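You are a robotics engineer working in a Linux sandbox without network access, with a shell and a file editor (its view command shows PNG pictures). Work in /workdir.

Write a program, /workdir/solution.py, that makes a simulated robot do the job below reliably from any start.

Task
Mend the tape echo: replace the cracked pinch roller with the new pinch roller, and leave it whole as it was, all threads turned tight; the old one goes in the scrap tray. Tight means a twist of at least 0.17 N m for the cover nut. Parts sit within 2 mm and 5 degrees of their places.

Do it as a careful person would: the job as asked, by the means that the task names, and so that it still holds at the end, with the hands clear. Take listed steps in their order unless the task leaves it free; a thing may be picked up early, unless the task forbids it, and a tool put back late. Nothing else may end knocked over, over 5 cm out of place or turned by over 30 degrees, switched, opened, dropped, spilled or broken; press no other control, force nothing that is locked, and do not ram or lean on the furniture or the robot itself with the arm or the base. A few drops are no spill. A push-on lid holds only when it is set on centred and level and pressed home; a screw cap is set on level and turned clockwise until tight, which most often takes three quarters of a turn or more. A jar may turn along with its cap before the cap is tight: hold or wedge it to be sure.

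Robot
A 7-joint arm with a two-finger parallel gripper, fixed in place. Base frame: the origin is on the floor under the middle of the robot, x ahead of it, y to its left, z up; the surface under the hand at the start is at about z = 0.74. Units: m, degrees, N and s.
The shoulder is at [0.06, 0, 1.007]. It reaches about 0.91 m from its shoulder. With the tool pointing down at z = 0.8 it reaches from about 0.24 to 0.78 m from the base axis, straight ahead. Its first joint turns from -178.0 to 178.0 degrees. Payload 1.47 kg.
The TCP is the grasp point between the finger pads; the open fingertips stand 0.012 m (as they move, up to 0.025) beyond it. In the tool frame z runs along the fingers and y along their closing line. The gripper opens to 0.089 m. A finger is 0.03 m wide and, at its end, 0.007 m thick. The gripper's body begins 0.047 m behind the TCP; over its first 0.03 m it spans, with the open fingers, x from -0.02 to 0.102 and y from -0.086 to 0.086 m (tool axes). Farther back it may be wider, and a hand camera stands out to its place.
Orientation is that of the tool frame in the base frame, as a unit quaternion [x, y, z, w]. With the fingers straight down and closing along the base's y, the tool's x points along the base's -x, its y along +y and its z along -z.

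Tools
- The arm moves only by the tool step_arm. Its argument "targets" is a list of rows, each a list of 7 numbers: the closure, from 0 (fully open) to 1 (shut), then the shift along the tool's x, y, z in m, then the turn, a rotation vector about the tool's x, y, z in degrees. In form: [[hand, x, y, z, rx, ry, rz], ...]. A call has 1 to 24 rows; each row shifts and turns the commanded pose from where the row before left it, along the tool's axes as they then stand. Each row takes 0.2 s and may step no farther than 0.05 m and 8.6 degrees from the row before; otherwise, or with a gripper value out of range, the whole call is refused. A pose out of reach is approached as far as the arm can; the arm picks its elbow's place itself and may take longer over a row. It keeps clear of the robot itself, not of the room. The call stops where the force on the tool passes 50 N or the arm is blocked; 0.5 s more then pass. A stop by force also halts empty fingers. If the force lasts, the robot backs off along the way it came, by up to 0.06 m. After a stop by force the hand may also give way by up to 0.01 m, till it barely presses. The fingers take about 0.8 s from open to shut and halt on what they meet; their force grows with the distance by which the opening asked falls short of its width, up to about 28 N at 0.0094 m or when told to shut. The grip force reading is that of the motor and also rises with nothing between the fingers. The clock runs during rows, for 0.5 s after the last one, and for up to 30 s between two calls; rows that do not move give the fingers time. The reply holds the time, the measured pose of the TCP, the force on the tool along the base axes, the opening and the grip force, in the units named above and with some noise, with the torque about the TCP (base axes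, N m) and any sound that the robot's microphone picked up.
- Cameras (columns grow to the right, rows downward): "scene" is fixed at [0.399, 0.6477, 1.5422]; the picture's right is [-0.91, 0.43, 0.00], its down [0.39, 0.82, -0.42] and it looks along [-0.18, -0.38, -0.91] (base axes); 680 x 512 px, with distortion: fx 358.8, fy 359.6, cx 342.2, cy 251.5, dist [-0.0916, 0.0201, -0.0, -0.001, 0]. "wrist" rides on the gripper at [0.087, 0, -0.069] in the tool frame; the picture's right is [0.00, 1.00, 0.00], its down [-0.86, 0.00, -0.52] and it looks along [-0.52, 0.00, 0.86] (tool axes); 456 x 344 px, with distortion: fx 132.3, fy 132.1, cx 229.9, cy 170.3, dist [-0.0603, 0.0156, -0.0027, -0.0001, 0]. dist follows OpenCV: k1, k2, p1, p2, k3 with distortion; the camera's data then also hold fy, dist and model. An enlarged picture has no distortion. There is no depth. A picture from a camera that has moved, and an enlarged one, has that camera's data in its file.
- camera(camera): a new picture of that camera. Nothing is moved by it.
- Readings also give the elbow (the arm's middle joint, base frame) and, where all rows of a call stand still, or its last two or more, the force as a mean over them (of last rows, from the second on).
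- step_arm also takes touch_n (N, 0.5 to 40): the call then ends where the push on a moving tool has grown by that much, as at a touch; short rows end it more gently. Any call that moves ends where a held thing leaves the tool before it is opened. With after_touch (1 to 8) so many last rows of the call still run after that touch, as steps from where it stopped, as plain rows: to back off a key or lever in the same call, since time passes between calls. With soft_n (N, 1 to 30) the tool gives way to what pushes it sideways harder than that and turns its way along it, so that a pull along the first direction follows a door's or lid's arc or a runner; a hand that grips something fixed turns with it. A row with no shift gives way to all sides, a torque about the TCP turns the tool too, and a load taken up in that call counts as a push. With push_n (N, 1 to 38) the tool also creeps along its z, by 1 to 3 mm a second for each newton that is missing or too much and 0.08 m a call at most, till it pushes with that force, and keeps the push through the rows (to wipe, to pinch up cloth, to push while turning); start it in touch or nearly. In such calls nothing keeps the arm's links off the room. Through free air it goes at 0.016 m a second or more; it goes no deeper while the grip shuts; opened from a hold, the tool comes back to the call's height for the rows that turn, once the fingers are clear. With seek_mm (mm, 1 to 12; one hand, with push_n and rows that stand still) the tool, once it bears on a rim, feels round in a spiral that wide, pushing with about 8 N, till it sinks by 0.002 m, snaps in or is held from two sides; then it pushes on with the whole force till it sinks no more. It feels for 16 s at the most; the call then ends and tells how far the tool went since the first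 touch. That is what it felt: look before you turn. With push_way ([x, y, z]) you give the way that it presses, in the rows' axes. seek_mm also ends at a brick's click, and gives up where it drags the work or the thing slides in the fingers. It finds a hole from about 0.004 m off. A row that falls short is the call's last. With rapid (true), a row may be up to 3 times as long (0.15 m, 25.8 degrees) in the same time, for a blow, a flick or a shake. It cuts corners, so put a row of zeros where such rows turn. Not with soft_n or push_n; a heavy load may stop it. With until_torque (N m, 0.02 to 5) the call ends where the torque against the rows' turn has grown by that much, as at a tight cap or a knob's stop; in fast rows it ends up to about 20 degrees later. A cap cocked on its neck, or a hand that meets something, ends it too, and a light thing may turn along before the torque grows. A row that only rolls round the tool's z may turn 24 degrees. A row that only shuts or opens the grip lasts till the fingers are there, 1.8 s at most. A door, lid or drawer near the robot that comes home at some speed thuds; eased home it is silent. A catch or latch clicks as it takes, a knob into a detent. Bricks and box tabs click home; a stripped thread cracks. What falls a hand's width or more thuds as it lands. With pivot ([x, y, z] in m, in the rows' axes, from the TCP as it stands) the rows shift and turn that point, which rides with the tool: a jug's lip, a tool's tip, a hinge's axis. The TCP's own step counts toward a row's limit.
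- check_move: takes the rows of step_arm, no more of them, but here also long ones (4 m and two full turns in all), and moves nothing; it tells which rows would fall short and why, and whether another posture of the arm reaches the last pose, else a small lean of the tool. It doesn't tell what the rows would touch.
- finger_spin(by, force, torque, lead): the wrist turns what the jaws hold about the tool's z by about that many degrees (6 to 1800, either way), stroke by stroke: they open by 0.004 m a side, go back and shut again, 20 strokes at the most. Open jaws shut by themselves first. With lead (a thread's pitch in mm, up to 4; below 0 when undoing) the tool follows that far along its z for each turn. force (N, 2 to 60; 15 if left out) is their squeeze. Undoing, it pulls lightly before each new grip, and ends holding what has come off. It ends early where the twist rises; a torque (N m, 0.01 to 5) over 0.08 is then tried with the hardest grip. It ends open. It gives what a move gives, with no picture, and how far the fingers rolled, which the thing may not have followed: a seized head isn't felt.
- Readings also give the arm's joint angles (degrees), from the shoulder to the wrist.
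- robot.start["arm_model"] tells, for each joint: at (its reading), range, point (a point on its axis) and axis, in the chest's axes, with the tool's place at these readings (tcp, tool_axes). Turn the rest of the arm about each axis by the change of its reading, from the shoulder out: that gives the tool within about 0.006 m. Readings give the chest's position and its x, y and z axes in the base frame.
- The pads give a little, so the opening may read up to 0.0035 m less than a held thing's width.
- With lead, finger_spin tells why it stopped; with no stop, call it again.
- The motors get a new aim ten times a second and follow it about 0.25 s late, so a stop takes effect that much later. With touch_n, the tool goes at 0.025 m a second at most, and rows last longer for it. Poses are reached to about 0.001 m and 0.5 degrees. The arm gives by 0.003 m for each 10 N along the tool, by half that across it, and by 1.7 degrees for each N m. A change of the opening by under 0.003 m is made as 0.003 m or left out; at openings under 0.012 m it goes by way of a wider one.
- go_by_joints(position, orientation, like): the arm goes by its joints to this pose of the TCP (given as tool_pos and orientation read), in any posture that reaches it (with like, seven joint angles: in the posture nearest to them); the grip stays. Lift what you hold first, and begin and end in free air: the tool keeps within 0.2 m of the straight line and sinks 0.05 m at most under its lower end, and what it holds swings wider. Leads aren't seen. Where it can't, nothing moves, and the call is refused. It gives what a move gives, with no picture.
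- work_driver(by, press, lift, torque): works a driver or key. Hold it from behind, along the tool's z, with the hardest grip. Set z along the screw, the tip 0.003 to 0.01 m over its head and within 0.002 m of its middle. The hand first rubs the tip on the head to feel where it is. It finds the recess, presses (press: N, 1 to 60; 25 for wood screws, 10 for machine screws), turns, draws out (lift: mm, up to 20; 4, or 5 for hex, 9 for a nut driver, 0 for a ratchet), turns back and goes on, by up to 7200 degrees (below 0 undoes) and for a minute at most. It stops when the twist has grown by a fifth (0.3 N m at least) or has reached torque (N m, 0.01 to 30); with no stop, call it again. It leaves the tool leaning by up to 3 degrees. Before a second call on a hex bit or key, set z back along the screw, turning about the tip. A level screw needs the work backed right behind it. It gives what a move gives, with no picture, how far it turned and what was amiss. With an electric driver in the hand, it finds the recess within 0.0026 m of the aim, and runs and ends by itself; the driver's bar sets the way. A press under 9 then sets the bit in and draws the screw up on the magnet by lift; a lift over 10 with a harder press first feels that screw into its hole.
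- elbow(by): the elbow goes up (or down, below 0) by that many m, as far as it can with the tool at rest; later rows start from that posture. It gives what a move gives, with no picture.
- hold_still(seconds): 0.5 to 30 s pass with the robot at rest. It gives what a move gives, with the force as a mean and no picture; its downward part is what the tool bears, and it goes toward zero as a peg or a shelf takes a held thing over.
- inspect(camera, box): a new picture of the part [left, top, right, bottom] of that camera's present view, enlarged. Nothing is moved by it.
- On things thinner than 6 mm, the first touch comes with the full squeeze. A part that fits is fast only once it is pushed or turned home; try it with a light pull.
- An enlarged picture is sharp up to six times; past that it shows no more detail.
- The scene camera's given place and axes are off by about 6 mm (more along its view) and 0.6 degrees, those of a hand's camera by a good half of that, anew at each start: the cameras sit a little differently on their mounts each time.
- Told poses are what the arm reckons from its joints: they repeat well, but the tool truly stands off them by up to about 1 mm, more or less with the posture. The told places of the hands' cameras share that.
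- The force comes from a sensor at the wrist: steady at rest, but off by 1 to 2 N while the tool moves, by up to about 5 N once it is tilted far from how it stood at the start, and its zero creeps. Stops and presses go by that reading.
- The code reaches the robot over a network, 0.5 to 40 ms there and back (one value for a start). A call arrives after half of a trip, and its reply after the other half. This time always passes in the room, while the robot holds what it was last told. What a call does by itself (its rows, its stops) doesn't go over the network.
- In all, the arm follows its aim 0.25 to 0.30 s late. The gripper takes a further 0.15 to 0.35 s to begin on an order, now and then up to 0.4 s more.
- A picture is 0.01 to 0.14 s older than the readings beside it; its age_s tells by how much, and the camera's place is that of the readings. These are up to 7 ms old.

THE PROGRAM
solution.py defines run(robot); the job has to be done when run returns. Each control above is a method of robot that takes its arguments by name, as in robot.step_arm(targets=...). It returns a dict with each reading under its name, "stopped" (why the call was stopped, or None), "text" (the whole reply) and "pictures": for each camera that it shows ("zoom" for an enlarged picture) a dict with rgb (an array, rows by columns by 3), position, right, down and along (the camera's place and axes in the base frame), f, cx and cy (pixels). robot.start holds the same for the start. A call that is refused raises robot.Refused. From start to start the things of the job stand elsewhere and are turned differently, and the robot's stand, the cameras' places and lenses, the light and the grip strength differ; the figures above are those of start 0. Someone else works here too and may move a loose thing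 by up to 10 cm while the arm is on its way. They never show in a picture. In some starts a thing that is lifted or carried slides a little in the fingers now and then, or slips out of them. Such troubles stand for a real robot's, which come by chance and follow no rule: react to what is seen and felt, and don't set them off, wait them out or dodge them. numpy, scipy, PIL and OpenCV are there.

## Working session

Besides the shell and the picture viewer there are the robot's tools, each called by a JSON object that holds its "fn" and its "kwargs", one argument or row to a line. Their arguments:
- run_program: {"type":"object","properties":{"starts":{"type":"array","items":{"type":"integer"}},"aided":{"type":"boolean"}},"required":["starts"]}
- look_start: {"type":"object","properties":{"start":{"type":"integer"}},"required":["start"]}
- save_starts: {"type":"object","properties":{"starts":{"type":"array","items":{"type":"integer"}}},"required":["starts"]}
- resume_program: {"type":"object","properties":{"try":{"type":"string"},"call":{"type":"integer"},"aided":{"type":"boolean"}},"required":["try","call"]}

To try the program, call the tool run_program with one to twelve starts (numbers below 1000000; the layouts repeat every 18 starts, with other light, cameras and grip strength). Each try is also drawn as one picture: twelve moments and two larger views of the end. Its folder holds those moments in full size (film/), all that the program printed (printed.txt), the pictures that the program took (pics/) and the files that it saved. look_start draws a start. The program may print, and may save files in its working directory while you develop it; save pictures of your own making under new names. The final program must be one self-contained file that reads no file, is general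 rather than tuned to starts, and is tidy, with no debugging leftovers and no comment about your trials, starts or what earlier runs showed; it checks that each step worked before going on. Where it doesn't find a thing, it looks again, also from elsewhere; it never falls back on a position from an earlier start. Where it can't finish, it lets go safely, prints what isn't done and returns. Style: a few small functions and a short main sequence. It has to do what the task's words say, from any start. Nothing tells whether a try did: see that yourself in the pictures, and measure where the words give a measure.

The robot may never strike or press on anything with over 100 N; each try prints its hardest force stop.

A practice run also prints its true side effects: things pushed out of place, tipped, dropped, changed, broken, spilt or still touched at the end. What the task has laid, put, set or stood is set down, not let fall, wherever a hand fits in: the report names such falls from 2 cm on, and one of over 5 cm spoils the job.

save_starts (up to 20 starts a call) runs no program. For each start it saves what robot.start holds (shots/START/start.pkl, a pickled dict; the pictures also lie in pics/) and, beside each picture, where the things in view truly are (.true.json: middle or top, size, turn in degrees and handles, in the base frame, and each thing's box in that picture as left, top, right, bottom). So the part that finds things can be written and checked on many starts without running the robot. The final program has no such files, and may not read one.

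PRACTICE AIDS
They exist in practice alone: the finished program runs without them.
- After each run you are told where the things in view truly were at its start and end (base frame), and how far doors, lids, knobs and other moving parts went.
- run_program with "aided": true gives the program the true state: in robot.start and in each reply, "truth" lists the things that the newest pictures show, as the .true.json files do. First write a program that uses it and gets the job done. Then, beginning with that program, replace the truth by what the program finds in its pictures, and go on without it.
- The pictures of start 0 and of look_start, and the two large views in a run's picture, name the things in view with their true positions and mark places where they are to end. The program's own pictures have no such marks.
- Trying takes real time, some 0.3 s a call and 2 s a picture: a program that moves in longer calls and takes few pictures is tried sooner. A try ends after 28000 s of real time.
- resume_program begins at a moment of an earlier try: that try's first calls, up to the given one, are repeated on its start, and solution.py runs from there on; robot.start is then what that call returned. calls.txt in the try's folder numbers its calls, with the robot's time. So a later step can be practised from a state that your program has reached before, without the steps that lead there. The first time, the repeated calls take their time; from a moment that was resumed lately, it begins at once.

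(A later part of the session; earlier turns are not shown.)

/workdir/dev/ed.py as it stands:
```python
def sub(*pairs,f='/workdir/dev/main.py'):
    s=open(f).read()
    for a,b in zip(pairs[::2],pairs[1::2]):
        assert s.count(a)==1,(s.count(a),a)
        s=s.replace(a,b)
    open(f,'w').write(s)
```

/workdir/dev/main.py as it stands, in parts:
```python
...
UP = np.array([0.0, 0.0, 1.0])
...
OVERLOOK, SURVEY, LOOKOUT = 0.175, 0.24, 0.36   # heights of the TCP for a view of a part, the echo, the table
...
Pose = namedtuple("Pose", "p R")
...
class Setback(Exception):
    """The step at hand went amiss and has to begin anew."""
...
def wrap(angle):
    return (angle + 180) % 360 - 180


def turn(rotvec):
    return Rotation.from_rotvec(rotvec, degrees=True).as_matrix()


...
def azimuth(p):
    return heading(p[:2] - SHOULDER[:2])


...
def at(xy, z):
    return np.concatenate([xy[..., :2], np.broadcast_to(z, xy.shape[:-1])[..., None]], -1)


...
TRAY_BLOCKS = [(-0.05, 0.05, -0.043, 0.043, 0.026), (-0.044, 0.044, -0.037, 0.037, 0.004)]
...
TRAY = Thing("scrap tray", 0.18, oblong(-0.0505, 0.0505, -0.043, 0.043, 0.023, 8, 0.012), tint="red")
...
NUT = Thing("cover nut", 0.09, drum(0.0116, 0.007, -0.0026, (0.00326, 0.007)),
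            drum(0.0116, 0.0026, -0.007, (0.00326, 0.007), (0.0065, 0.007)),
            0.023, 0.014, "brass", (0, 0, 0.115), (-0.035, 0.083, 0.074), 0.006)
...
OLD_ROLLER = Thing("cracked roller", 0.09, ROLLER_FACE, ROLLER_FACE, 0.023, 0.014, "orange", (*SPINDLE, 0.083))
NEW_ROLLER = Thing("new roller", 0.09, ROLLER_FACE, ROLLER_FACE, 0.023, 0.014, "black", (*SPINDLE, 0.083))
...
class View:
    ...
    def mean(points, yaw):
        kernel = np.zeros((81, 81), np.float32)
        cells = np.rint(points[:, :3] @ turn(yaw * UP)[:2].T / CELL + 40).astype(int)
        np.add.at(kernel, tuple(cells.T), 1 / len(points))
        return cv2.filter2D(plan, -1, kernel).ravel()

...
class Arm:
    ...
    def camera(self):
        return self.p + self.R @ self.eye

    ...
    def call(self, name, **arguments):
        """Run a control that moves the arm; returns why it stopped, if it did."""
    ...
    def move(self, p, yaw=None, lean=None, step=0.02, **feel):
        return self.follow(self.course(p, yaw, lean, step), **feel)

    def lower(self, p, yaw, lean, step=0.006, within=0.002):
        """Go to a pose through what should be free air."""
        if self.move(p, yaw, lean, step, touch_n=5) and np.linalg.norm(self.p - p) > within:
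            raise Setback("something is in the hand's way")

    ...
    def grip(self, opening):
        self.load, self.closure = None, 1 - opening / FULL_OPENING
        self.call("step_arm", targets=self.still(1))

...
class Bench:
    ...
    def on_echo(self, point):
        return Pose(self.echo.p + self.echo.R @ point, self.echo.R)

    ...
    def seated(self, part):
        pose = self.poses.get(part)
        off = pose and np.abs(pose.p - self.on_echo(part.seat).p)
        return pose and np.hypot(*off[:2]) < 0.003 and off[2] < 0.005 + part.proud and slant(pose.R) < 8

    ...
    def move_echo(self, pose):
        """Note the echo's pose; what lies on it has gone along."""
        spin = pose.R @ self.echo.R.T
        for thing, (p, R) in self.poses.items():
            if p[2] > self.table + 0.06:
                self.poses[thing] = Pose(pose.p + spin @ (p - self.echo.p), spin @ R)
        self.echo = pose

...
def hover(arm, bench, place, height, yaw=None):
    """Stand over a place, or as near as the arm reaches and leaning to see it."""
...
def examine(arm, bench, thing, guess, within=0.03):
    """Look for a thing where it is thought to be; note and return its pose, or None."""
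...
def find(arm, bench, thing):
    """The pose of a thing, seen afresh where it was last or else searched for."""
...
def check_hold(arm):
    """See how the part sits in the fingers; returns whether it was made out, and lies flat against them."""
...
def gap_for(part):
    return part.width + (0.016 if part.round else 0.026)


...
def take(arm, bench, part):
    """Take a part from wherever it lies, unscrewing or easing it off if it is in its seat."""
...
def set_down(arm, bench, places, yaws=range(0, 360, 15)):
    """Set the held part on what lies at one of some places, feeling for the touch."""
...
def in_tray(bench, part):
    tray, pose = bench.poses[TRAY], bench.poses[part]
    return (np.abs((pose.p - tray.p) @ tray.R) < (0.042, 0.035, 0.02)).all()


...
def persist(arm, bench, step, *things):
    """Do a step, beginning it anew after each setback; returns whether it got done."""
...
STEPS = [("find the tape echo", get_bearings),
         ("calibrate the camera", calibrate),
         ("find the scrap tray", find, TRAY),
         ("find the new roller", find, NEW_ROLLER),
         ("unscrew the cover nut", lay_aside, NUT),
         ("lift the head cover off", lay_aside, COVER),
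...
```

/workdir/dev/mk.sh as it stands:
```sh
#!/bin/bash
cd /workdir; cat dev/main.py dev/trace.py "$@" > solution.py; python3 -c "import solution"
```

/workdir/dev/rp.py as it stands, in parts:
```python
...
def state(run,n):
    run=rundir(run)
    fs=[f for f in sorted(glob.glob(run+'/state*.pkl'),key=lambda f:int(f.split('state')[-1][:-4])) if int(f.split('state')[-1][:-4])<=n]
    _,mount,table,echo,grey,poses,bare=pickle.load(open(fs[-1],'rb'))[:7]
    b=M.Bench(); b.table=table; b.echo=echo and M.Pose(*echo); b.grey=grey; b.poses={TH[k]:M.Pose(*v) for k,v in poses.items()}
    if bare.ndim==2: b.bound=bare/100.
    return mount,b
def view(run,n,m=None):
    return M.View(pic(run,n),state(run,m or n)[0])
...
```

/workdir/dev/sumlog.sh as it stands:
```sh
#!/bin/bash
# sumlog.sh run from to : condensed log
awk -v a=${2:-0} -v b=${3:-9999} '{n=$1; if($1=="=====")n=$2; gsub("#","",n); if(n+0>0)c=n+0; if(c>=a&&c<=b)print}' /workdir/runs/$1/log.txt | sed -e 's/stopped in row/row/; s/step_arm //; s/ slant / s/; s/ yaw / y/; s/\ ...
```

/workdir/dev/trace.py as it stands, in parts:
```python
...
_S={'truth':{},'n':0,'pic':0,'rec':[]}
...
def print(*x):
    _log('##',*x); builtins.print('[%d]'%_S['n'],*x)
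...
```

```bash
cd /workdir; python3 - <<'E'
import sys; sys.path.insert(0,'dev')
from ed import sub
sub('''def in_tray(bench, part):
    tray, pose = bench.poses[TRAY], bench.poses[part]
    return (np.abs((pose.p - tray.p) @ tray.R) < (0.042, 0.035, 0.02)).all()
''','''def in_tray(pose, tray):
    return (np.abs((pose.p - tray.p) @ tray.R) < (0.042, 0.035, 0.02)).all()
''','''    """Set a part down in the scrap tray and see it lie there."""
    tray = find(arm, bench, TRAY)
    if not arm.load:
        take(arm, bench, part)
    check_hold(arm)
    set_down(arm, bench, [at(tray.p, bench.table + TRAY_BLOCKS[1][4])])
    find(arm, bench, part)
    if not (examine(arm, bench, TRAY, tray) and in_tray(bench, part)):
        raise Setback(f"the {part.name} is not seen in the tray")
''','''    """See a part lie in the scrap tray, setting it down there if it does not."""
    tray = find(arm, bench, TRAY)
    if not arm.load:
        if not bench.seated(part) and in_tray(find(arm, bench, part), tray):
            return
        take(arm, bench, part)
    check_hold(arm)
    set_down(arm, bench, [at(tray.p, bench.table + TRAY_BLOCKS[1][4])])
    if not in_tray(find(arm, bench, part), find(arm, bench, TRAY)):
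        raise Setback(f"the {part.name} is not seen in the tray")
''','''         ("screw the cover nut tight", screw_on, NUT)]''','''         ("screw the cover nut tight", screw_on, NUT),
         ("see that the cracked roller still lies in the tray", scrap, OLD_ROLLER)]''')
E
grep -h "finger_spin" runs/026_start16/log.txt | cut -c1-250
cat > dev/x9.py <<'E'
def experiment(arm,bench):
    persist(arm,bench,screw_on,NUT)
    arm.move(at(arm.p,bench.table+OVERLOOK)); arm.grip(gap_for(NUT))
    p=bench.on_echo(NUT.seat).p+0.02*UP
    arm.lower(p,arm.yaw,0); arm.grip(0)
    def rep(tag):
        s=arm.robot.hold_still(seconds=0.5); arm.state=s; arm.robot.camera(camera='wrist')
        t=_S['truth']['cover nut']; e=_S['truth'].get('tape echo',{})
        builtins.print(tag,'hand %.1f'%arm.yaw,'Mz %.3f'%s['moment'][2],'nut',t.get('turn',t.get('yaw')),'echo',e.get('turn',e.get('yaw')))
    builtins.print({k:v for k,v in _S['truth']['cover nut'].items()})
    rep('0')
    for i in range(7):
        arm.call('step_arm',targets=[[1,0,0,0,0,0,0.7]]); rep('cw')
        if abs(arm.state['moment'][2])>0.22: break
    for i in range(16):
        arm.call('step_arm',targets=[[1,0,0,0,0,0,-0.8]]); rep('ccw')
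    arm.grip(gap_for(NUT)); persist(arm,bench,stand_clear)
E
python3 dev/mkres.py 026_start16 271 x9.py
```

```text
   73 finger_spin {'by': -1800, 'lead': -1.0, 'torque': 0.6} t 160.7 [0.4065, 0.2881, 0.877] F [0.2, 0.3, -0.2] w 0.0361 gf 0.0   -880.0 [18.8, 3.4, 21.3, 129.1, -2.4, 47.7, -152.5]
   74 finger_spin {'by': -1800, 'lead': -1.0, 'torque': 0.6} t 234.8 [0.4061, 0.2879, 0.8792] F [0.4, 0.3, -0.3] w 0.0357 gf 0.1   -900.0 [16.3, 3.0, 23.6, 129.1, -1.5, 47.9, -153.7]
   75 finger_spin {'by': -1800, 'lead': -1.0, 'torque': 0.6} t 278.0 [0.4064, 0.2878, 0.8856] F [0.3, 0.5, -0.8] w 0.0239 gf 28.2 it has come off its thread and is still held  -540.0 [15.7, 2.6, 24.0, 128.4, -1.0, 49.3, -154.2]
   300 finger_spin {'by': 1080, 'lead': 1.0, 'torque': 0.28} t 652.6 [0.4062, 0.288, 0.8785] F [1.2, 0.5, -0.2] w 0.0363 gf 0.0   1050.0 [24.4, 2.7, 15.6, 129.7, -1.4, 47.0, 157.7]
   301 finger_spin {'by': 1080, 'lead': 1.0, 'torque': 0.28} t 713.6 [0.4059, 0.2876, 0.8746] F [1.3, 0.6, -0.2] w 0.0345 gf 0.1   890.0 [24.0, 2.9, 16.0, 130.1, -1.5, 46.2, 148.0]
   302 finger_spin {'by': 1080, 'lead': 1.0, 'torque': 0.28} t 756.9 [0.4065, 0.2883, 0.8732] F [1.5, 0.7, -0.5] w 0.034 gf 0.2 the twist at the wrist rose to the torque asked for  243.0 [19.7, 3.3, 20.3, 130.1, -1.9, 46.0, -5.6]
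   303 finger_spin {'by': 1080, 'lead': 1.0, 'torque': 0.28} t 773.7 [0.4062, 0.288, 0.8732] F [1.4, 1.0, -0.3] w 0.0352 gf 0.1 the twist at the wrist rose to the torque asked for  119.0 [21.8, 3.4, 18.2, 129.9, -2.0, 46.3, 58.4]
```

{"fn": "resume_program", "kwargs": {
  "try": "026_start16",
  "call": 271,
  "aided": true
}}

```text
start 16: the program ran to its end; ended at 823 s after 110 calls; force stops 0; side effects: none; picture: runs/041_start16/film.png
truly, at the start (base frame, m): tape echo middle [0.436, 0.308, 0.8], turned -56.0 degrees; new pinch roller middle [0.343, 0.622, 0.747], turned -119.0 degrees; head cover middle [0.406, 0.288, 0.827], turned -56.0 degrees; cover nut middle [0.406, 0.288, 0.855], turned -56.0 degrees; scrap tray top [0.467, 0.527, 0.744], turned 117.0 degrees; tape echo time knob middle [0.362, 0.258, 0.778], turned to 135.0 degrees (shut 0.0, open 270.0); tape echo repeat knob middle [0.385, 0.223, 0.778], turned to 135.0 degrees (shut 0.0, open 270.0)
truly, at the end (base frame, m): tape echo middle [0.435, 0.308, 0.8], turned -56.0 degrees; head cover middle [0.406, 0.287, 0.827], turned -56.0 degrees; cover nut middle [0.406, 0.288, 0.855], turned -101.0 degrees; cracked pinch roller middle [0.468, 0.526, 0.751], turned 105.0 degrees; scrap tray top [0.468, 0.527, 0.744], turned 117.0 degrees; badge tin middle [0.555, 0.11, 0.749], turned -33.0 degrees; memory stick pack middle [0.626, 0.18, 0.748], turned 39.0 degrees; scrap tray middle [0.468, 0.527, 0.753], turned 117.0 degrees; cased cassette middle [0.727, 0.263, 0.775], turned 45.0 degrees; blue card box left front ear middle [0.624, 0.057, 0.741], turned to -0.0 degrees (shut 90.0, open 0.0); blue card box left side middle [0.696, 0.129, 0.741], turned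 to 0.0 degrees (shut 90.0, open 0.0); blue card box left back ear middle [0.766, 0.199, 0.741], turned to 0.0 degrees (shut 90.0, open 0.0)
truly, parts that move: tape echo time knob turns from 0 (shut) to 270 (open) degrees: 135 at the start, 135 to 135 on the way, 135 at the end; tape echo repeat knob turns from 0 (shut) to 270 (open) degrees: 135 at the start, 135 to 135 on the way, 135 at the end; tape echo mix knob turns from 0 (shut) to 270 (open) degrees: 135 at the start, 135 to 135 on the way, 135 at the end; blue card box left front ear turns from 90 (shut) to 0 (open) degrees: -0 at the start, -0 to -0 on the way, -0 at the end; blue card box left side turns from 90 (shut) to 0 (open) degrees: 0 at the start, 0 to 0 on the way, 0 at the end; blue card box left back ear turns from 90 (shut) to 0 (open) degrees: 0 at the start, 0 to 0 on the way, 0 at the end
{'name': 'cover nut', 'centre': [0.406, 0.288, 0.855], 'size': [0.024, 0.024, 0.014], 'yaw': -107.0, 'tilt': 0, 'foot_top_z': [0.848, 0.862]}
0 hand 4.9 Mz -0.080 nut -107.0 echo -56.0
cw hand 4.4 Mz 0.180 nut -107.0 echo -56.0
cw hand 3.7 Mz 0.170 nut -107.0 echo -56.0
cw hand 3.1 Mz 0.190 nut -108.0 echo -56.0
cw hand 2.6 Mz 0.250 nut -108.0 echo -56.0
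ccw hand 2.7 Mz -0.040 nut -108.0 echo -56.0
ccw hand 3.4 Mz 0.020 nut -108.0 echo -56.0
ccw hand 4.0 Mz -0.080 nut -107.0 echo -56.0
ccw hand 5.0 Mz 0.020 nut -107.0 echo -56.0
ccw hand 6.0 Mz 0.010 nut -107.0 echo -56.0
ccw hand 6.4 Mz -0.240 nut -107.0 echo -56.0
ccw hand 7.3 Mz -0.090 nut -106.0 echo -56.0
ccw hand 8.1 Mz -0.200 nut -106.0 echo -56.0
ccw hand 9.1 Mz -0.270 nut -105.0 echo -56.0
ccw hand 9.5 Mz -0.220 nut -105.0 echo -56.0
ccw hand 10.3 Mz 0.000 nut -104.0 echo -56.0
ccw hand 11.1 Mz -0.260 nut -104.0 echo -56.0
ccw hand 11.8 Mz 0.000 nut -103.0 echo -56.0
ccw hand 12.9 Mz -0.310 nut -102.0 echo -56.0
ccw hand 13.6 Mz -0.280 nut -102.0 echo -56.0
ccw hand 14.3 Mz -0.030 nut -101.0 echo -56.0
```

```bash
cd /workdir; cat > dev/x9.py <<'E'
def _measure(arm,bench):
    hover(arm,bench,bench.echo.p,OVERLOOK,azimuth(bench.echo.p)-40); arm.grip(gap_for(NUT))
    p=bench.on_echo(NUT.seat).p+0.02*UP
    arm.lower(p,arm.yaw,0); arm.grip(0)
    y0=arm.yaw; arm.robot.camera(camera='wrist'); n0=_S['truth']['cover nut']['yaw']; out=[]
    for i in range(14):
        ms=[]
        for k in range(5):
            arm.call('step_arm',targets=[[1,0,0,0,0,0,-0.4 if i<4 else -1.2]]*2); ms.append(arm.state['moment'][2])
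        arm.robot.camera(camera='wrist')
        out.append('%d/%d: %.2f (%.2f)'%(wrap(arm.yaw-y0),wrap(_S['truth']['cover nut']['yaw']-n0),-np.mean(ms),-np.min(ms)))
    builtins.print('hand/nut: mean (peak)','; '.join(out))
    arm.grip(gap_for(NUT)); persist(arm,bench,stand_clear)
def experiment(arm,bench):
    if not bench.seated(NUT): persist(arm,bench,screw_on,NUT)
    _measure(arm,bench)
E
python3 dev/mkres.py 026_start16 271 x9.py
```

```text
(no output)
```

{"fn": "resume_program", "kwargs": {
  "try": "026_start16",
  "call": 271,
  "aided": true
}}

```text
start 16: the program ran to its end; ended at 842 s after 125 calls; force stops 0; side effects: none; picture: runs/042_start16/film.png
truly, at the start (base frame, m): tape echo middle [0.436, 0.308, 0.8], turned -56.0 degrees; new pinch roller middle [0.343, 0.622, 0.747], turned -119.0 degrees; head cover middle [0.406, 0.288, 0.827], turned -56.0 degrees; cover nut middle [0.406, 0.288, 0.855], turned -56.0 degrees; scrap tray top [0.467, 0.527, 0.744], turned 117.0 degrees; tape echo time knob middle [0.362, 0.258, 0.778], turned to 135.0 degrees (shut 0.0, open 270.0); tape echo repeat knob middle [0.385, 0.223, 0.778], turned to 135.0 degrees (shut 0.0, open 270.0)
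truly, at the end (base frame, m): tape echo middle [0.435, 0.308, 0.8], turned -56.0 degrees; head cover middle [0.407, 0.289, 0.827], turned -56.0 degrees; cover nut middle [0.406, 0.288, 0.855], turned 23.0 degrees; cracked pinch roller middle [0.468, 0.526, 0.751], turned 105.0 degrees; scrap tray top [0.468, 0.527, 0.744], turned 117.0 degrees; tape echo time knob middle [0.362, 0.257, 0.778], turned to 135.0 degrees (shut 0.0, open 270.0); tape echo repeat knob middle [0.385, 0.223, 0.778], turned to 135.0 degrees (shut 0.0, open 270.0); tape echo mix knob middle [0.409, 0.188, 0.778], turned to 135.0 degrees (shut 0.0, open 270.0); badge tin middle [0.555, 0.11, 0.749], turned -33.0 degrees; memory stick pack middle [0.626, 0.18, 0.748], turned 39.0 degrees; scrap tray middle [0.468, 0.527, 0.753], turned 117.0 degrees; cased cassette middle [0.727, 0.263, 0.775], turned 45.0 degrees; blue card box left front ear middle [0.624, 0.057, 0.741], turned to -0.0 degrees (shut 90.0, open 0.0); blue card box left side middle [0.696, 0.129, 0.741], turned to 0.0 degrees (shut 90.0, open 0.0); blue card box left back ear middle [0.766, 0.199, 0.741], turned to 0.0 degrees (shut 90.0, open 0.0)
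truly, parts that move: tape echo time knob turns from 0 (shut) to 270 (open) degrees: 135 at the start, 135 to 135 on the way, 135 at the end; tape echo repeat knob turns from 0 (shut) to 270 (open) degrees: 135 at the start, 135 to 135 on the way, 135 at the end; tape echo mix knob turns from 0 (shut) to 270 (open) degrees: 135 at the start, 135 to 135 on the way, 135 at the end; blue card box left front ear turns from 90 (shut) to 0 (open) degrees: -0 at the start, -0 to -0 on the way, -0 at the end; blue card box left side turns from 90 (shut) to 0 (open) degrees: 0 at the start, 0 to 0 on the way, 0 at the end; blue card box left back ear turns from 90 (shut) to 0 (open) degrees: 0 at the start, 0 to 0 on the way, 0 at the end
hand/nut: mean (peak) 3/2: 0.23 (0.25); 7/4: 0.20 (0.27); 11/5: 0.22 (0.29); 15/7: 0.16 (0.22); 27/8: 0.13 (0.21); 39/8: 0.06 (0.13); 51/17: 0.23 (0.32); 63/30: 0.08 (0.15); 75/42: 0.03 (0.04); 87/54: 0.03 (0.03); 99/65: 0.02 (0.03); 112/78: 0.02 (0.03); 123/90: 0.02 (0.02); 136/102: 0.02 (0.03)
```

```bash
cd /workdir; python3 dev/mkres.py 026_start16 59 x9.py
```

```text
(no output)
```

{"fn": "resume_program", "kwargs": {
  "try": "026_start16",
  "call": 59,
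  "aided": true
}}

```text
start 16: the program ran to its end; ended at 166 s after 94 calls; force stops 0; side effects: none; picture: runs/043_start16/film.png
truly, at the start (base frame, m): tape echo middle [0.436, 0.308, 0.8], turned -56.0 degrees; new pinch roller middle [0.343, 0.622, 0.747], turned -119.0 degrees; head cover middle [0.406, 0.288, 0.827], turned -56.0 degrees; cover nut middle [0.406, 0.288, 0.855], turned -56.0 degrees; scrap tray top [0.467, 0.527, 0.744], turned 117.0 degrees; tape echo time knob middle [0.362, 0.258, 0.778], turned to 135.0 degrees (shut 0.0, open 270.0); tape echo repeat knob middle [0.385, 0.223, 0.778], turned to 135.0 degrees (shut 0.0, open 270.0)
truly, at the end (base frame, m): tape echo middle [0.436, 0.308, 0.8], turned -56.0 degrees; new pinch roller middle [0.343, 0.622, 0.747], turned -119.0 degrees; head cover middle [0.406, 0.288, 0.827], turned -56.0 degrees; cover nut middle [0.406, 0.288, 0.855], turned 69.0 degrees; scrap tray top [0.467, 0.527, 0.744], turned 117.0 degrees; tape echo time knob middle [0.362, 0.258, 0.778], turned to 135.0 degrees (shut 0.0, open 270.0); tape echo repeat knob middle [0.385, 0.223, 0.778], turned to 135.0 degrees (shut 0.0, open 270.0); tape echo mix knob middle [0.409, 0.188, 0.778], turned to 135.0 degrees (shut 0.0, open 270.0); badge tin middle [0.555, 0.11, 0.749], turned -33.0 degrees; memory stick pack middle [0.626, 0.18, 0.748], turned 39.0 degrees; scrap tray middle [0.467, 0.527, 0.753], turned 117.0 degrees; cased cassette middle [0.727, 0.263, 0.775], turned 45.0 degrees; blue card box left front ear middle [0.624, 0.057, 0.741], turned to -0.0 degrees (shut 90.0, open 0.0); blue card box left side middle [0.696, 0.129, 0.741], turned to 0.0 degrees (shut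 90.0, open 0.0); blue card box left back ear middle [0.766, 0.199, 0.741], turned to 0.0 degrees (shut 90.0, open 0.0)
truly, parts that move: tape echo time knob turns from 0 (shut) to 270 (open) degrees: 135 at the start, 135 to 135 on the way, 135 at the end; tape echo repeat knob turns from 0 (shut) to 270 (open) degrees: 135 at the start, 135 to 135 on the way, 135 at the end; tape echo mix knob turns from 0 (shut) to 270 (open) degrees: 135 at the start, 135 to 135 on the way, 135 at the end; blue card box left front ear turns from 90 (shut) to 0 (open) degrees: -0 at the start, -0 to -0 on the way, -0 at the end; blue card box left side turns from 90 (shut) to 0 (open) degrees: 0 at the start, 0 to 0 on the way, 0 at the end; blue card box left back ear turns from 90 (shut) to 0 (open) degrees: 0 at the start, 0 to 0 on the way, 0 at the end; blue card box front wall turns from 90 (shut) to 0 (open) degrees: -0 at the start, -0 to -0 on the way, -0 at the end; blue card box wall top turns from 90 (shut) to 0 (open) degrees: -0 at the start, -0 to -0 on the way, -0 at the end
hand/nut: mean (peak) 3/0: 0.05 (0.06); 7/0: -0.02 (0.04); 11/2: 0.06 (0.12); 15/5: 0.04 (0.09); 27/17: 0.01 (0.04); 39/29: 0.01 (0.02); 51/41: 0.02 (0.02); 63/53: 0.02 (0.03); 75/65: 0.02 (0.03); 87/77: 0.03 (0.03); 99/89: 0.03 (0.03); 111/101: 0.02 (0.03); 123/113: 0.02 (0.02); 135/125: 0.03 (0.03)
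```

```bash
cd /workdir; cat > dev/x10.py <<'E'
def _shift(bench,thing,d,a=0):
    p,R=bench.poses[thing]; bench.poses[thing]=Pose(p+d,turn(a*UP)@R)
def _do(arm,bench,i):
    n=_S['n']; ok=persist(arm,bench,*STEPS[i][1:]); print('STEP',STEPS[i][0],ok,_S['n']-n); return ok
def _echo(bench,d,a): bench.move_echo(Pose(bench.echo.p+d,turn(a*UP)@bench.echo.R))
def experiment(arm,bench):
    _shift(bench,TRAY,np.array([-0.09,0.03,0]),25); _do(arm,bench,7)
    _shift(bench,NEW_ROLLER,np.array([-0.06,-0.08,0])); _do(arm,bench,8)
    _echo(bench,np.array([-0.07,0.07,0]),20); _do(arm,bench,9)
    _echo(bench,np.array([0.03,-0.02,0]),-8); _do(arm,bench,10)
    _echo(bench,np.array([0.09,0.04,0]),-25); _do(arm,bench,11)
    _shift(bench,TRAY,np.array([0.0,0.1,0]),25); _shift(bench,OLD_ROLLER,np.array([0.0,0.1,0])); _do(arm,bench,12)
    persist(arm,bench,stand_clear)
E
python3 dev/mkres.py 026_start16 137 x10.py
```

```text
(no output)
```

{"fn": "resume_program", "kwargs": {
  "try": "026_start16",
  "call": 137,
  "aided": true
}}

```text
start 16: the program ran to its end; ended at 1287 s after 525 calls; force stops 0; side effects: none; picture: runs/044_start16/film.png
truly, at the start (base frame, m): tape echo middle [0.436, 0.308, 0.8], turned -56.0 degrees; new pinch roller middle [0.343, 0.622, 0.747], turned -119.0 degrees; head cover middle [0.406, 0.288, 0.827], turned -56.0 degrees; cover nut middle [0.406, 0.288, 0.855], turned -56.0 degrees; scrap tray top [0.467, 0.527, 0.744], turned 117.0 degrees; tape echo time knob middle [0.362, 0.258, 0.778], turned to 135.0 degrees (shut 0.0, open 270.0); tape echo repeat knob middle [0.385, 0.223, 0.778], turned to 135.0 degrees (shut 0.0, open 270.0)
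truly, at the end (base frame, m): tape echo middle [0.436, 0.308, 0.8], turned -56.0 degrees; head cover middle [0.406, 0.287, 0.827], turned -56.0 degrees; cover nut middle [0.406, 0.288, 0.855], turned -81.0 degrees; cracked pinch roller middle [0.467, 0.526, 0.751], turned -151.0 degrees; scrap tray top [0.468, 0.527, 0.744], turned 117.0 degrees; scrap tray middle [0.468, 0.527, 0.753], turned 117.0 degrees; tape echo leaflet middle [0.554, 0.754, 0.873], turned -61.0 degrees; tape echo time knob middle [0.362, 0.258, 0.778], turned to 135.0 degrees (shut 0.0, open 270.0); tape echo repeat knob middle [0.385, 0.223, 0.778], turned to 135.0 degrees (shut 0.0, open 270.0); cased cassette middle [0.727, 0.263, 0.775], turned 45.0 degrees; memory stick pack middle [0.626, 0.18, 0.748], turned 39.0 degrees
truly, parts that move: tape echo time knob turns from 0 (shut) to 270 (open) degrees: 135 at the start, 135 to 135 on the way, 135 at the end; tape echo repeat knob turns from 0 (shut) to 270 (open) degrees: 135 at the start, 135 to 135 on the way, 135 at the end; tape echo mix knob turns from 0 (shut) to 270 (open) degrees: 135 at the start, 135 to 135 on the way, 135 at the end; blue card box left front ear turns from 90 (shut) to 0 (open) degrees: -0 at the start, -0 to -0 on the way, -0 at the end; blue card box left side turns from 90 (shut) to 0 (open) degrees: 0 at the start, 0 to 0 on the way, 0 at the end; blue card box left back ear turns from 90 (shut) to 0 (open) degrees: 0 at the start, 0 to 0 on the way, 0 at the end; blue card box front wall turns from 90 (shut) to 0 (open) degrees: -0 at the start, -0 to -0 on the way, -0 at the end; blue card box wall top turns from 90 (shut) to 0 (open) degrees: -0 at the start, -0 to -0 on the way, -0 at the end
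[179] STEP put the cracked roller in the scrap tray True 40
[337] Setback: the new roller is not to be seen
[432] STEP fit the new roller True 253
[438] Setback: the tape echo has been moved
[480] STEP press the roller cap on True 48
[486] Setback: the tape echo has been moved
[498] Setback: the head cover does not lie as it did
[552] STEP put the head cover back True 72
[558] Setback: the tape echo has been moved
[597] STEP screw the cover nut tight True 45
[660] STEP see that the cracked roller still lies in the tray True 63
```

```bash
cd /workdir; dev/sumlog.sh 044_start16 179 410 170 | grep -v "tape echo q" | grep "new roller\|Setback\|====" | grep -v "M 0.00" | cut -c1-150 | head -50; echo ....; dev/sumlog.sh 044_start16 480 530 150 | cut -c1-140| head -40
```

```text
===== 179 put_back new roller t 413.1
 191 changes new roller ['err [ 85.9 -379.1 75.7] tilt 0', 'err [120.2 -102.1 3.7] tilt 0', 'err [58.2 -64.1 -0.3] tilt 0', 'err [256.2 -556.1 -0.3] t
 #210 new roller q 0.56 [0.3927 0.3317 0.8411] s72 y-147.4 err [ 49.7 -290.3 94.1] tilt 0 M 0.27 D 0.00
 #211 new roller q 0.84 [0.3432 0.6216 0.7467] s0 y-126.1 err [0.2 -0.4 -0.3] tilt 0 M 0.49 D 0.15
 #214 new roller q 0.59 [0.461 0.4001 0.8187] s61 y-145.2 err [118. -221.9 71.7] tilt 0 M 0.39 D 0.00
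 #216 new roller q 0.55 [0.5408 0.283 0.8187] s60 y-144.4 err [197.8 -339. 71.7] tilt 0 M 0.36 D 0.00
 #224 new roller q 0.66 [0.4667 0.3917 0.8197] s65 y-145.6 err [123.7 -230.3 72.7] tilt 0 M 0.43 D 0.00
 #238 new roller q 0.67 [0.56 0.1121 0.7467] s0 y120.2 err [217. -509.9 -0.3] tilt 0 M 0.15 D 0.00
 #241 new roller q 0.83 [0.3421 0.6212 0.7467] s0 y141.4 err [-0.9 -0.8 -0.3] tilt 0 M 0.61 D 0.15
 #247 new roller q 0.80 [0.3431 0.6219 0.7472] s0 y69.1 err [0.1 -0.1 0.2] tilt 0 M 0.54 D 0.15
 #250 new roller q 0.91 [0.3428 0.6216 0.7478] s0 y135.9 err [-0.2 -0.4 0.8] tilt 0 M 0.60 D 0.15
 251 pin_down new roller [0.343 0.6217 0.7467] err [-0. -0.3 -0.3] tilt 0 M 0.42
 #264 new roller q 0.52 [0.3841 0.3294 0.8221] s56 y-145.9 err [ 41.1 -292.6 75.1] tilt 0 M 0.21 D 0.00
 #265 new roller q 0.50 [0.47 0.0168 0.7512] s90 y159.8 err [127. -605.2 4.2] tilt 0 M 0.16 D 0.15
 #268 new roller q 0.59 [0.3615 0.3474 0.8202] s90 y124.8 err [ 18.5 -274.6 73.2] tilt 0 M 0.51 D 0.00
 #279 new roller q 0.45 [0.3809 0.3429 0.8392] s90 y36.4 err [ 37.9 -279.1 92.2] tilt 0 M 0.15 D 0.00
 #280 new roller q 0.85 [0.3427 0.6217 0.7467] s0 y155.8 err [-0.3 -0.3 -0.3] tilt 0 M 0.52 D 0.15
 #281 new roller q 0.46 [0.3928 0.3272 0.8392] s90 y38.5 err [ 49.8 -294.8 92.2] tilt 0 M 0.16 D 0.00
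 #283 new roller q 0.47 [0.3766 0.3454 0.8202] s90 y19.1 err [ 33.6 -276.6 73.2] tilt 0 M 0.21 D 0.00
 #291 new roller q 0.80 [0.3429 0.6218 0.7474] s0 y121.9 err [-0.1 -0.2 0.4] tilt 0 M 0.55 D 0.15
 #294 new roller q 0.89 [0.343 0.6217 0.7478] s0 y120.3 err [0. -0.3 0.8] tilt 0 M 0.59 D 0.15
 295 pin_down new roller [0.343 0.6218 0.7467] err [0. -0.2 -0.3] tilt 0 M 0.42
 #304 new roller q 0.62 [0.5576 0.1153 0.7467] s0 y-25.3 err [214.6 -506.7 -0.3] tilt 0 M 0.07 D 0.00
 #307 new roller q 0.54 [0.3952 0.3115 0.8411] s48 y117.0 err [ 52.2 -310.5 94.1] tilt 0 M 0.26 D 0.00
 #311 new roller q 0.45 [0.4027 0.327 0.8222] s61 y-148.4 err [ 59.7 -295. 75.2] tilt 0 M 0.24 D 0.00
 #324 new roller q 0.54 [0.5617 0.1133 0.7467] s0 y133.8 err [218.7 -508.7 -0.3] tilt 0 M 0.06 D 0.00
 #332 new roller q 0.45 [0.3815 0.3576 0.8222] s56 y-149.9 err [ 38.5 -264.4 75.2] tilt 0 M 0.36 D 0.00
 #334 new roller q 0.47 [0.3887 0.3505 0.8267] s61 y-142.5 err [ 45.7 -271.5 79.7] tilt 0 M 0.24 D 0.00
## Setback: the new roller is not to be seen
 342 changes new roller ['err [ 85.9 -379.1 75.7] tilt 0', 'err [ 56.2 -306.1 87.7] tilt 0']
 #356 new roller q 0.51 [0.3768 0.3463 0.8202] s90 y-165.5 err [ 33.8 -275.7 73.2] tilt 0 M 0.23 D 0.00
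 #358 new roller q 0.57 [0.5397 0.2845 0.8187] s60 y-144.6 err [196.7 -337.5 71.7] tilt 0 M 0.37 D 0.00
 #360 new roller q 0.56 [0.4672 0.391 0.8187] s60 y-145.8 err [124.2 -231. 71.7] tilt 0 M 0.36 D 0.00
 #372 new roller q 0.66 [0.4718 0.3837 0.8194] s65 y-145.8 err [128.8 -238.3 72.4] tilt 0 M 0.43 D 0.00
 #384 new roller q 0.68 [0.5603 0.112 0.7467] s0 y96.2 err [217.3 -510. -0.3] tilt 0 M 0.16 D 0.00
 #386 new roller q 0.45 [0.4072 0.3164 0.8392] s90 y127.1 err [ 64.2 -305.6 92.2] tilt 0 M 0.21 D 0.00
 #387 new roller q 0.82 [0.342 0.6212 0.7467] s0 y-103.8 err [-1. -0.8 -0.3] tilt 0 M 0.60 D 0.15
 #393 new roller q 0.51 [0.3599 0.2607 0.7512] s90 y37.1 err [ 16.9 -361.3 4.2] tilt 0 M 0.25 D 0.30
 #395 new roller q 0.80 [0.3432 0.6217 0.7474] s0 y101.9 err [0.2 -0.3 0.4] tilt 0 M 0.54 D 0.15
 #398 new roller q 0.91 [0.3429 0.6217 0.7476] s0 y130.9 err [-0.1 -0.3 0.6] tilt 0 M 0.61 D 0.15
 399 pin_down new roller [0.343 0.6216 0.7467] err [0. -0.4 -0.3] tilt 0 M 0.43
 #405 new roller q 0.86 [0.3428 0.6216 0.7468] s0 y104.2 err [-0.2 -0.4 -0.2] tilt 0 M 0.59 
 407 best_stance new roller at [0.3428 0.6216 0.7467] rel 1 lean 0 x 0.000 [0, 0, 0, 0, 0, 0]
....
 #480 roller cap q 0.69 [0.4292 0.2433 0.8357] s0 y-166.2 err [-0.8 0.3 -0.3] tilt 0 M 0.40 
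## STEP press the roller cap on True 48
===== 480 put_back head cover t 829.8
 #483 tape echo q 0.53 [0.4256 0.2583 0.7397] s0 y-55.6 
 #483 tape echo q 0.37 [0.4194 0.2775 0.7397] s0 y-55.6 
 #485 tape echo q 0.93 [0.405 0.2875 0.7397] s0 y-55.8 
 #485 tape echo q 0.60 [0.3936 0.2799 0.7398] s0 y-55.4 
## Setback: the tape echo has been moved
 #490 tape echo q 0.94 [0.4054 0.2877 0.7397] s0 y-55.7 
 #490 tape echo q 0.58 [0.4098 0.2906 0.7397] s0 y-55.6 
 #492 head cover q 0.87 [0.467 0.3242 0.8431] s1 y124.5 err [3. -2.8 8.1] tilt 0 M 0.77 
 494 best_stance head cover at [0.467 0.3242 0.8431] rel -86 lean 0 x 0.000 [1, 0, 0, 0, 0, 0]
 #498 head cover q 0.87 [0.4644 0.3276 0.8361] s1 y124.2 err [0.4 0.6 1.1] tilt 0 M 0.81 
## Setback: the head cover does not lie as it did
 #503 tape echo q 0.93 [0.4058 0.2879 0.7397] s0 y-55.7 
 #503 tape echo q 0.59 [0.4102 0.2907 0.7397] s0 y-55.6 
 #505 head cover q 0.90 [0.4673 0.3248 0.8426] s0 y124.5 err [3.3 -2.2 7.6] tilt 0 M 0.79 
 507 best_stance head cover at [0.4673 0.3248 0.8431] rel -86 lean 0 x -0.030 [1, 0, 0, 0, 0, 0]
 #511 head cover q 0.70 [0.4625 0.3285 0.8426] s0 y124.3 err [-1.5 1.5 7.6] tilt 0 M 0.62 
 #516 head cover q 0.75 [0.4637 0.3265 0.8469] s0 y124.8 err [-0.3 0.5 -0.1] tilt 1 hold [-32. -0.3 28. ] tilt -0.0 kept 0.46 slid 0.75
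 518 best_stance head cover at [0.4752 0.3353 0.8347] rel -85 lean -0 x -0.032 [0, 0, 0, 0, 0, 0]
 #520 head cover q 0.74 [0.4745 0.3357 0.8655] s0 y124.3 err [-0.5 0.7 0.5] tilt 0 hold [-32. -0.2 27.9] tilt 0.0 kept 0.74 slid 0.74
 522 {'touch_n': 2.5} t 877.6 [0.458, 0.3616, 0.8769] F [1.3, 0.8, -0.1] w 0.0559 gf 27.5 row 4: touch 
 #527 tape echo q 0.94 [0.4055 0.2879 0.7397] s0 y-55.7 
 #527 tape echo q 0.39 [0.4027 0.2875 0.7397] s0 y-59.8 
 #529 head cover q 0.89 [0.4689 0.3312 0.8345] s0 y120.1 err [-0.1 1.2 -0.5] tilt 0 M 0.77 
```

```bash
cd /workdir; python3 - <<'E'
import sys; sys.path.insert(0,'dev')
from ed import sub
sub('''    if abs(rise) < 0.004 and R[:, 2] @ guess.R[:, 2] > 0.999:     # one view tells little of a height
        p = p - rise * (p - view.eye) / (p - view.eye)[2]
''','''    if abs(rise) < max(0.004, thing.height / 4) and R[:, 2] @ guess.R[:, 2] > 0.999:
        p = p - rise * (p - view.eye) / (p - view.eye)[2]       # one view tells little of a height
''')
E
cp dev/main.py dev/main_v3.py; dev/mk.sh
```

```text
(no output)
```

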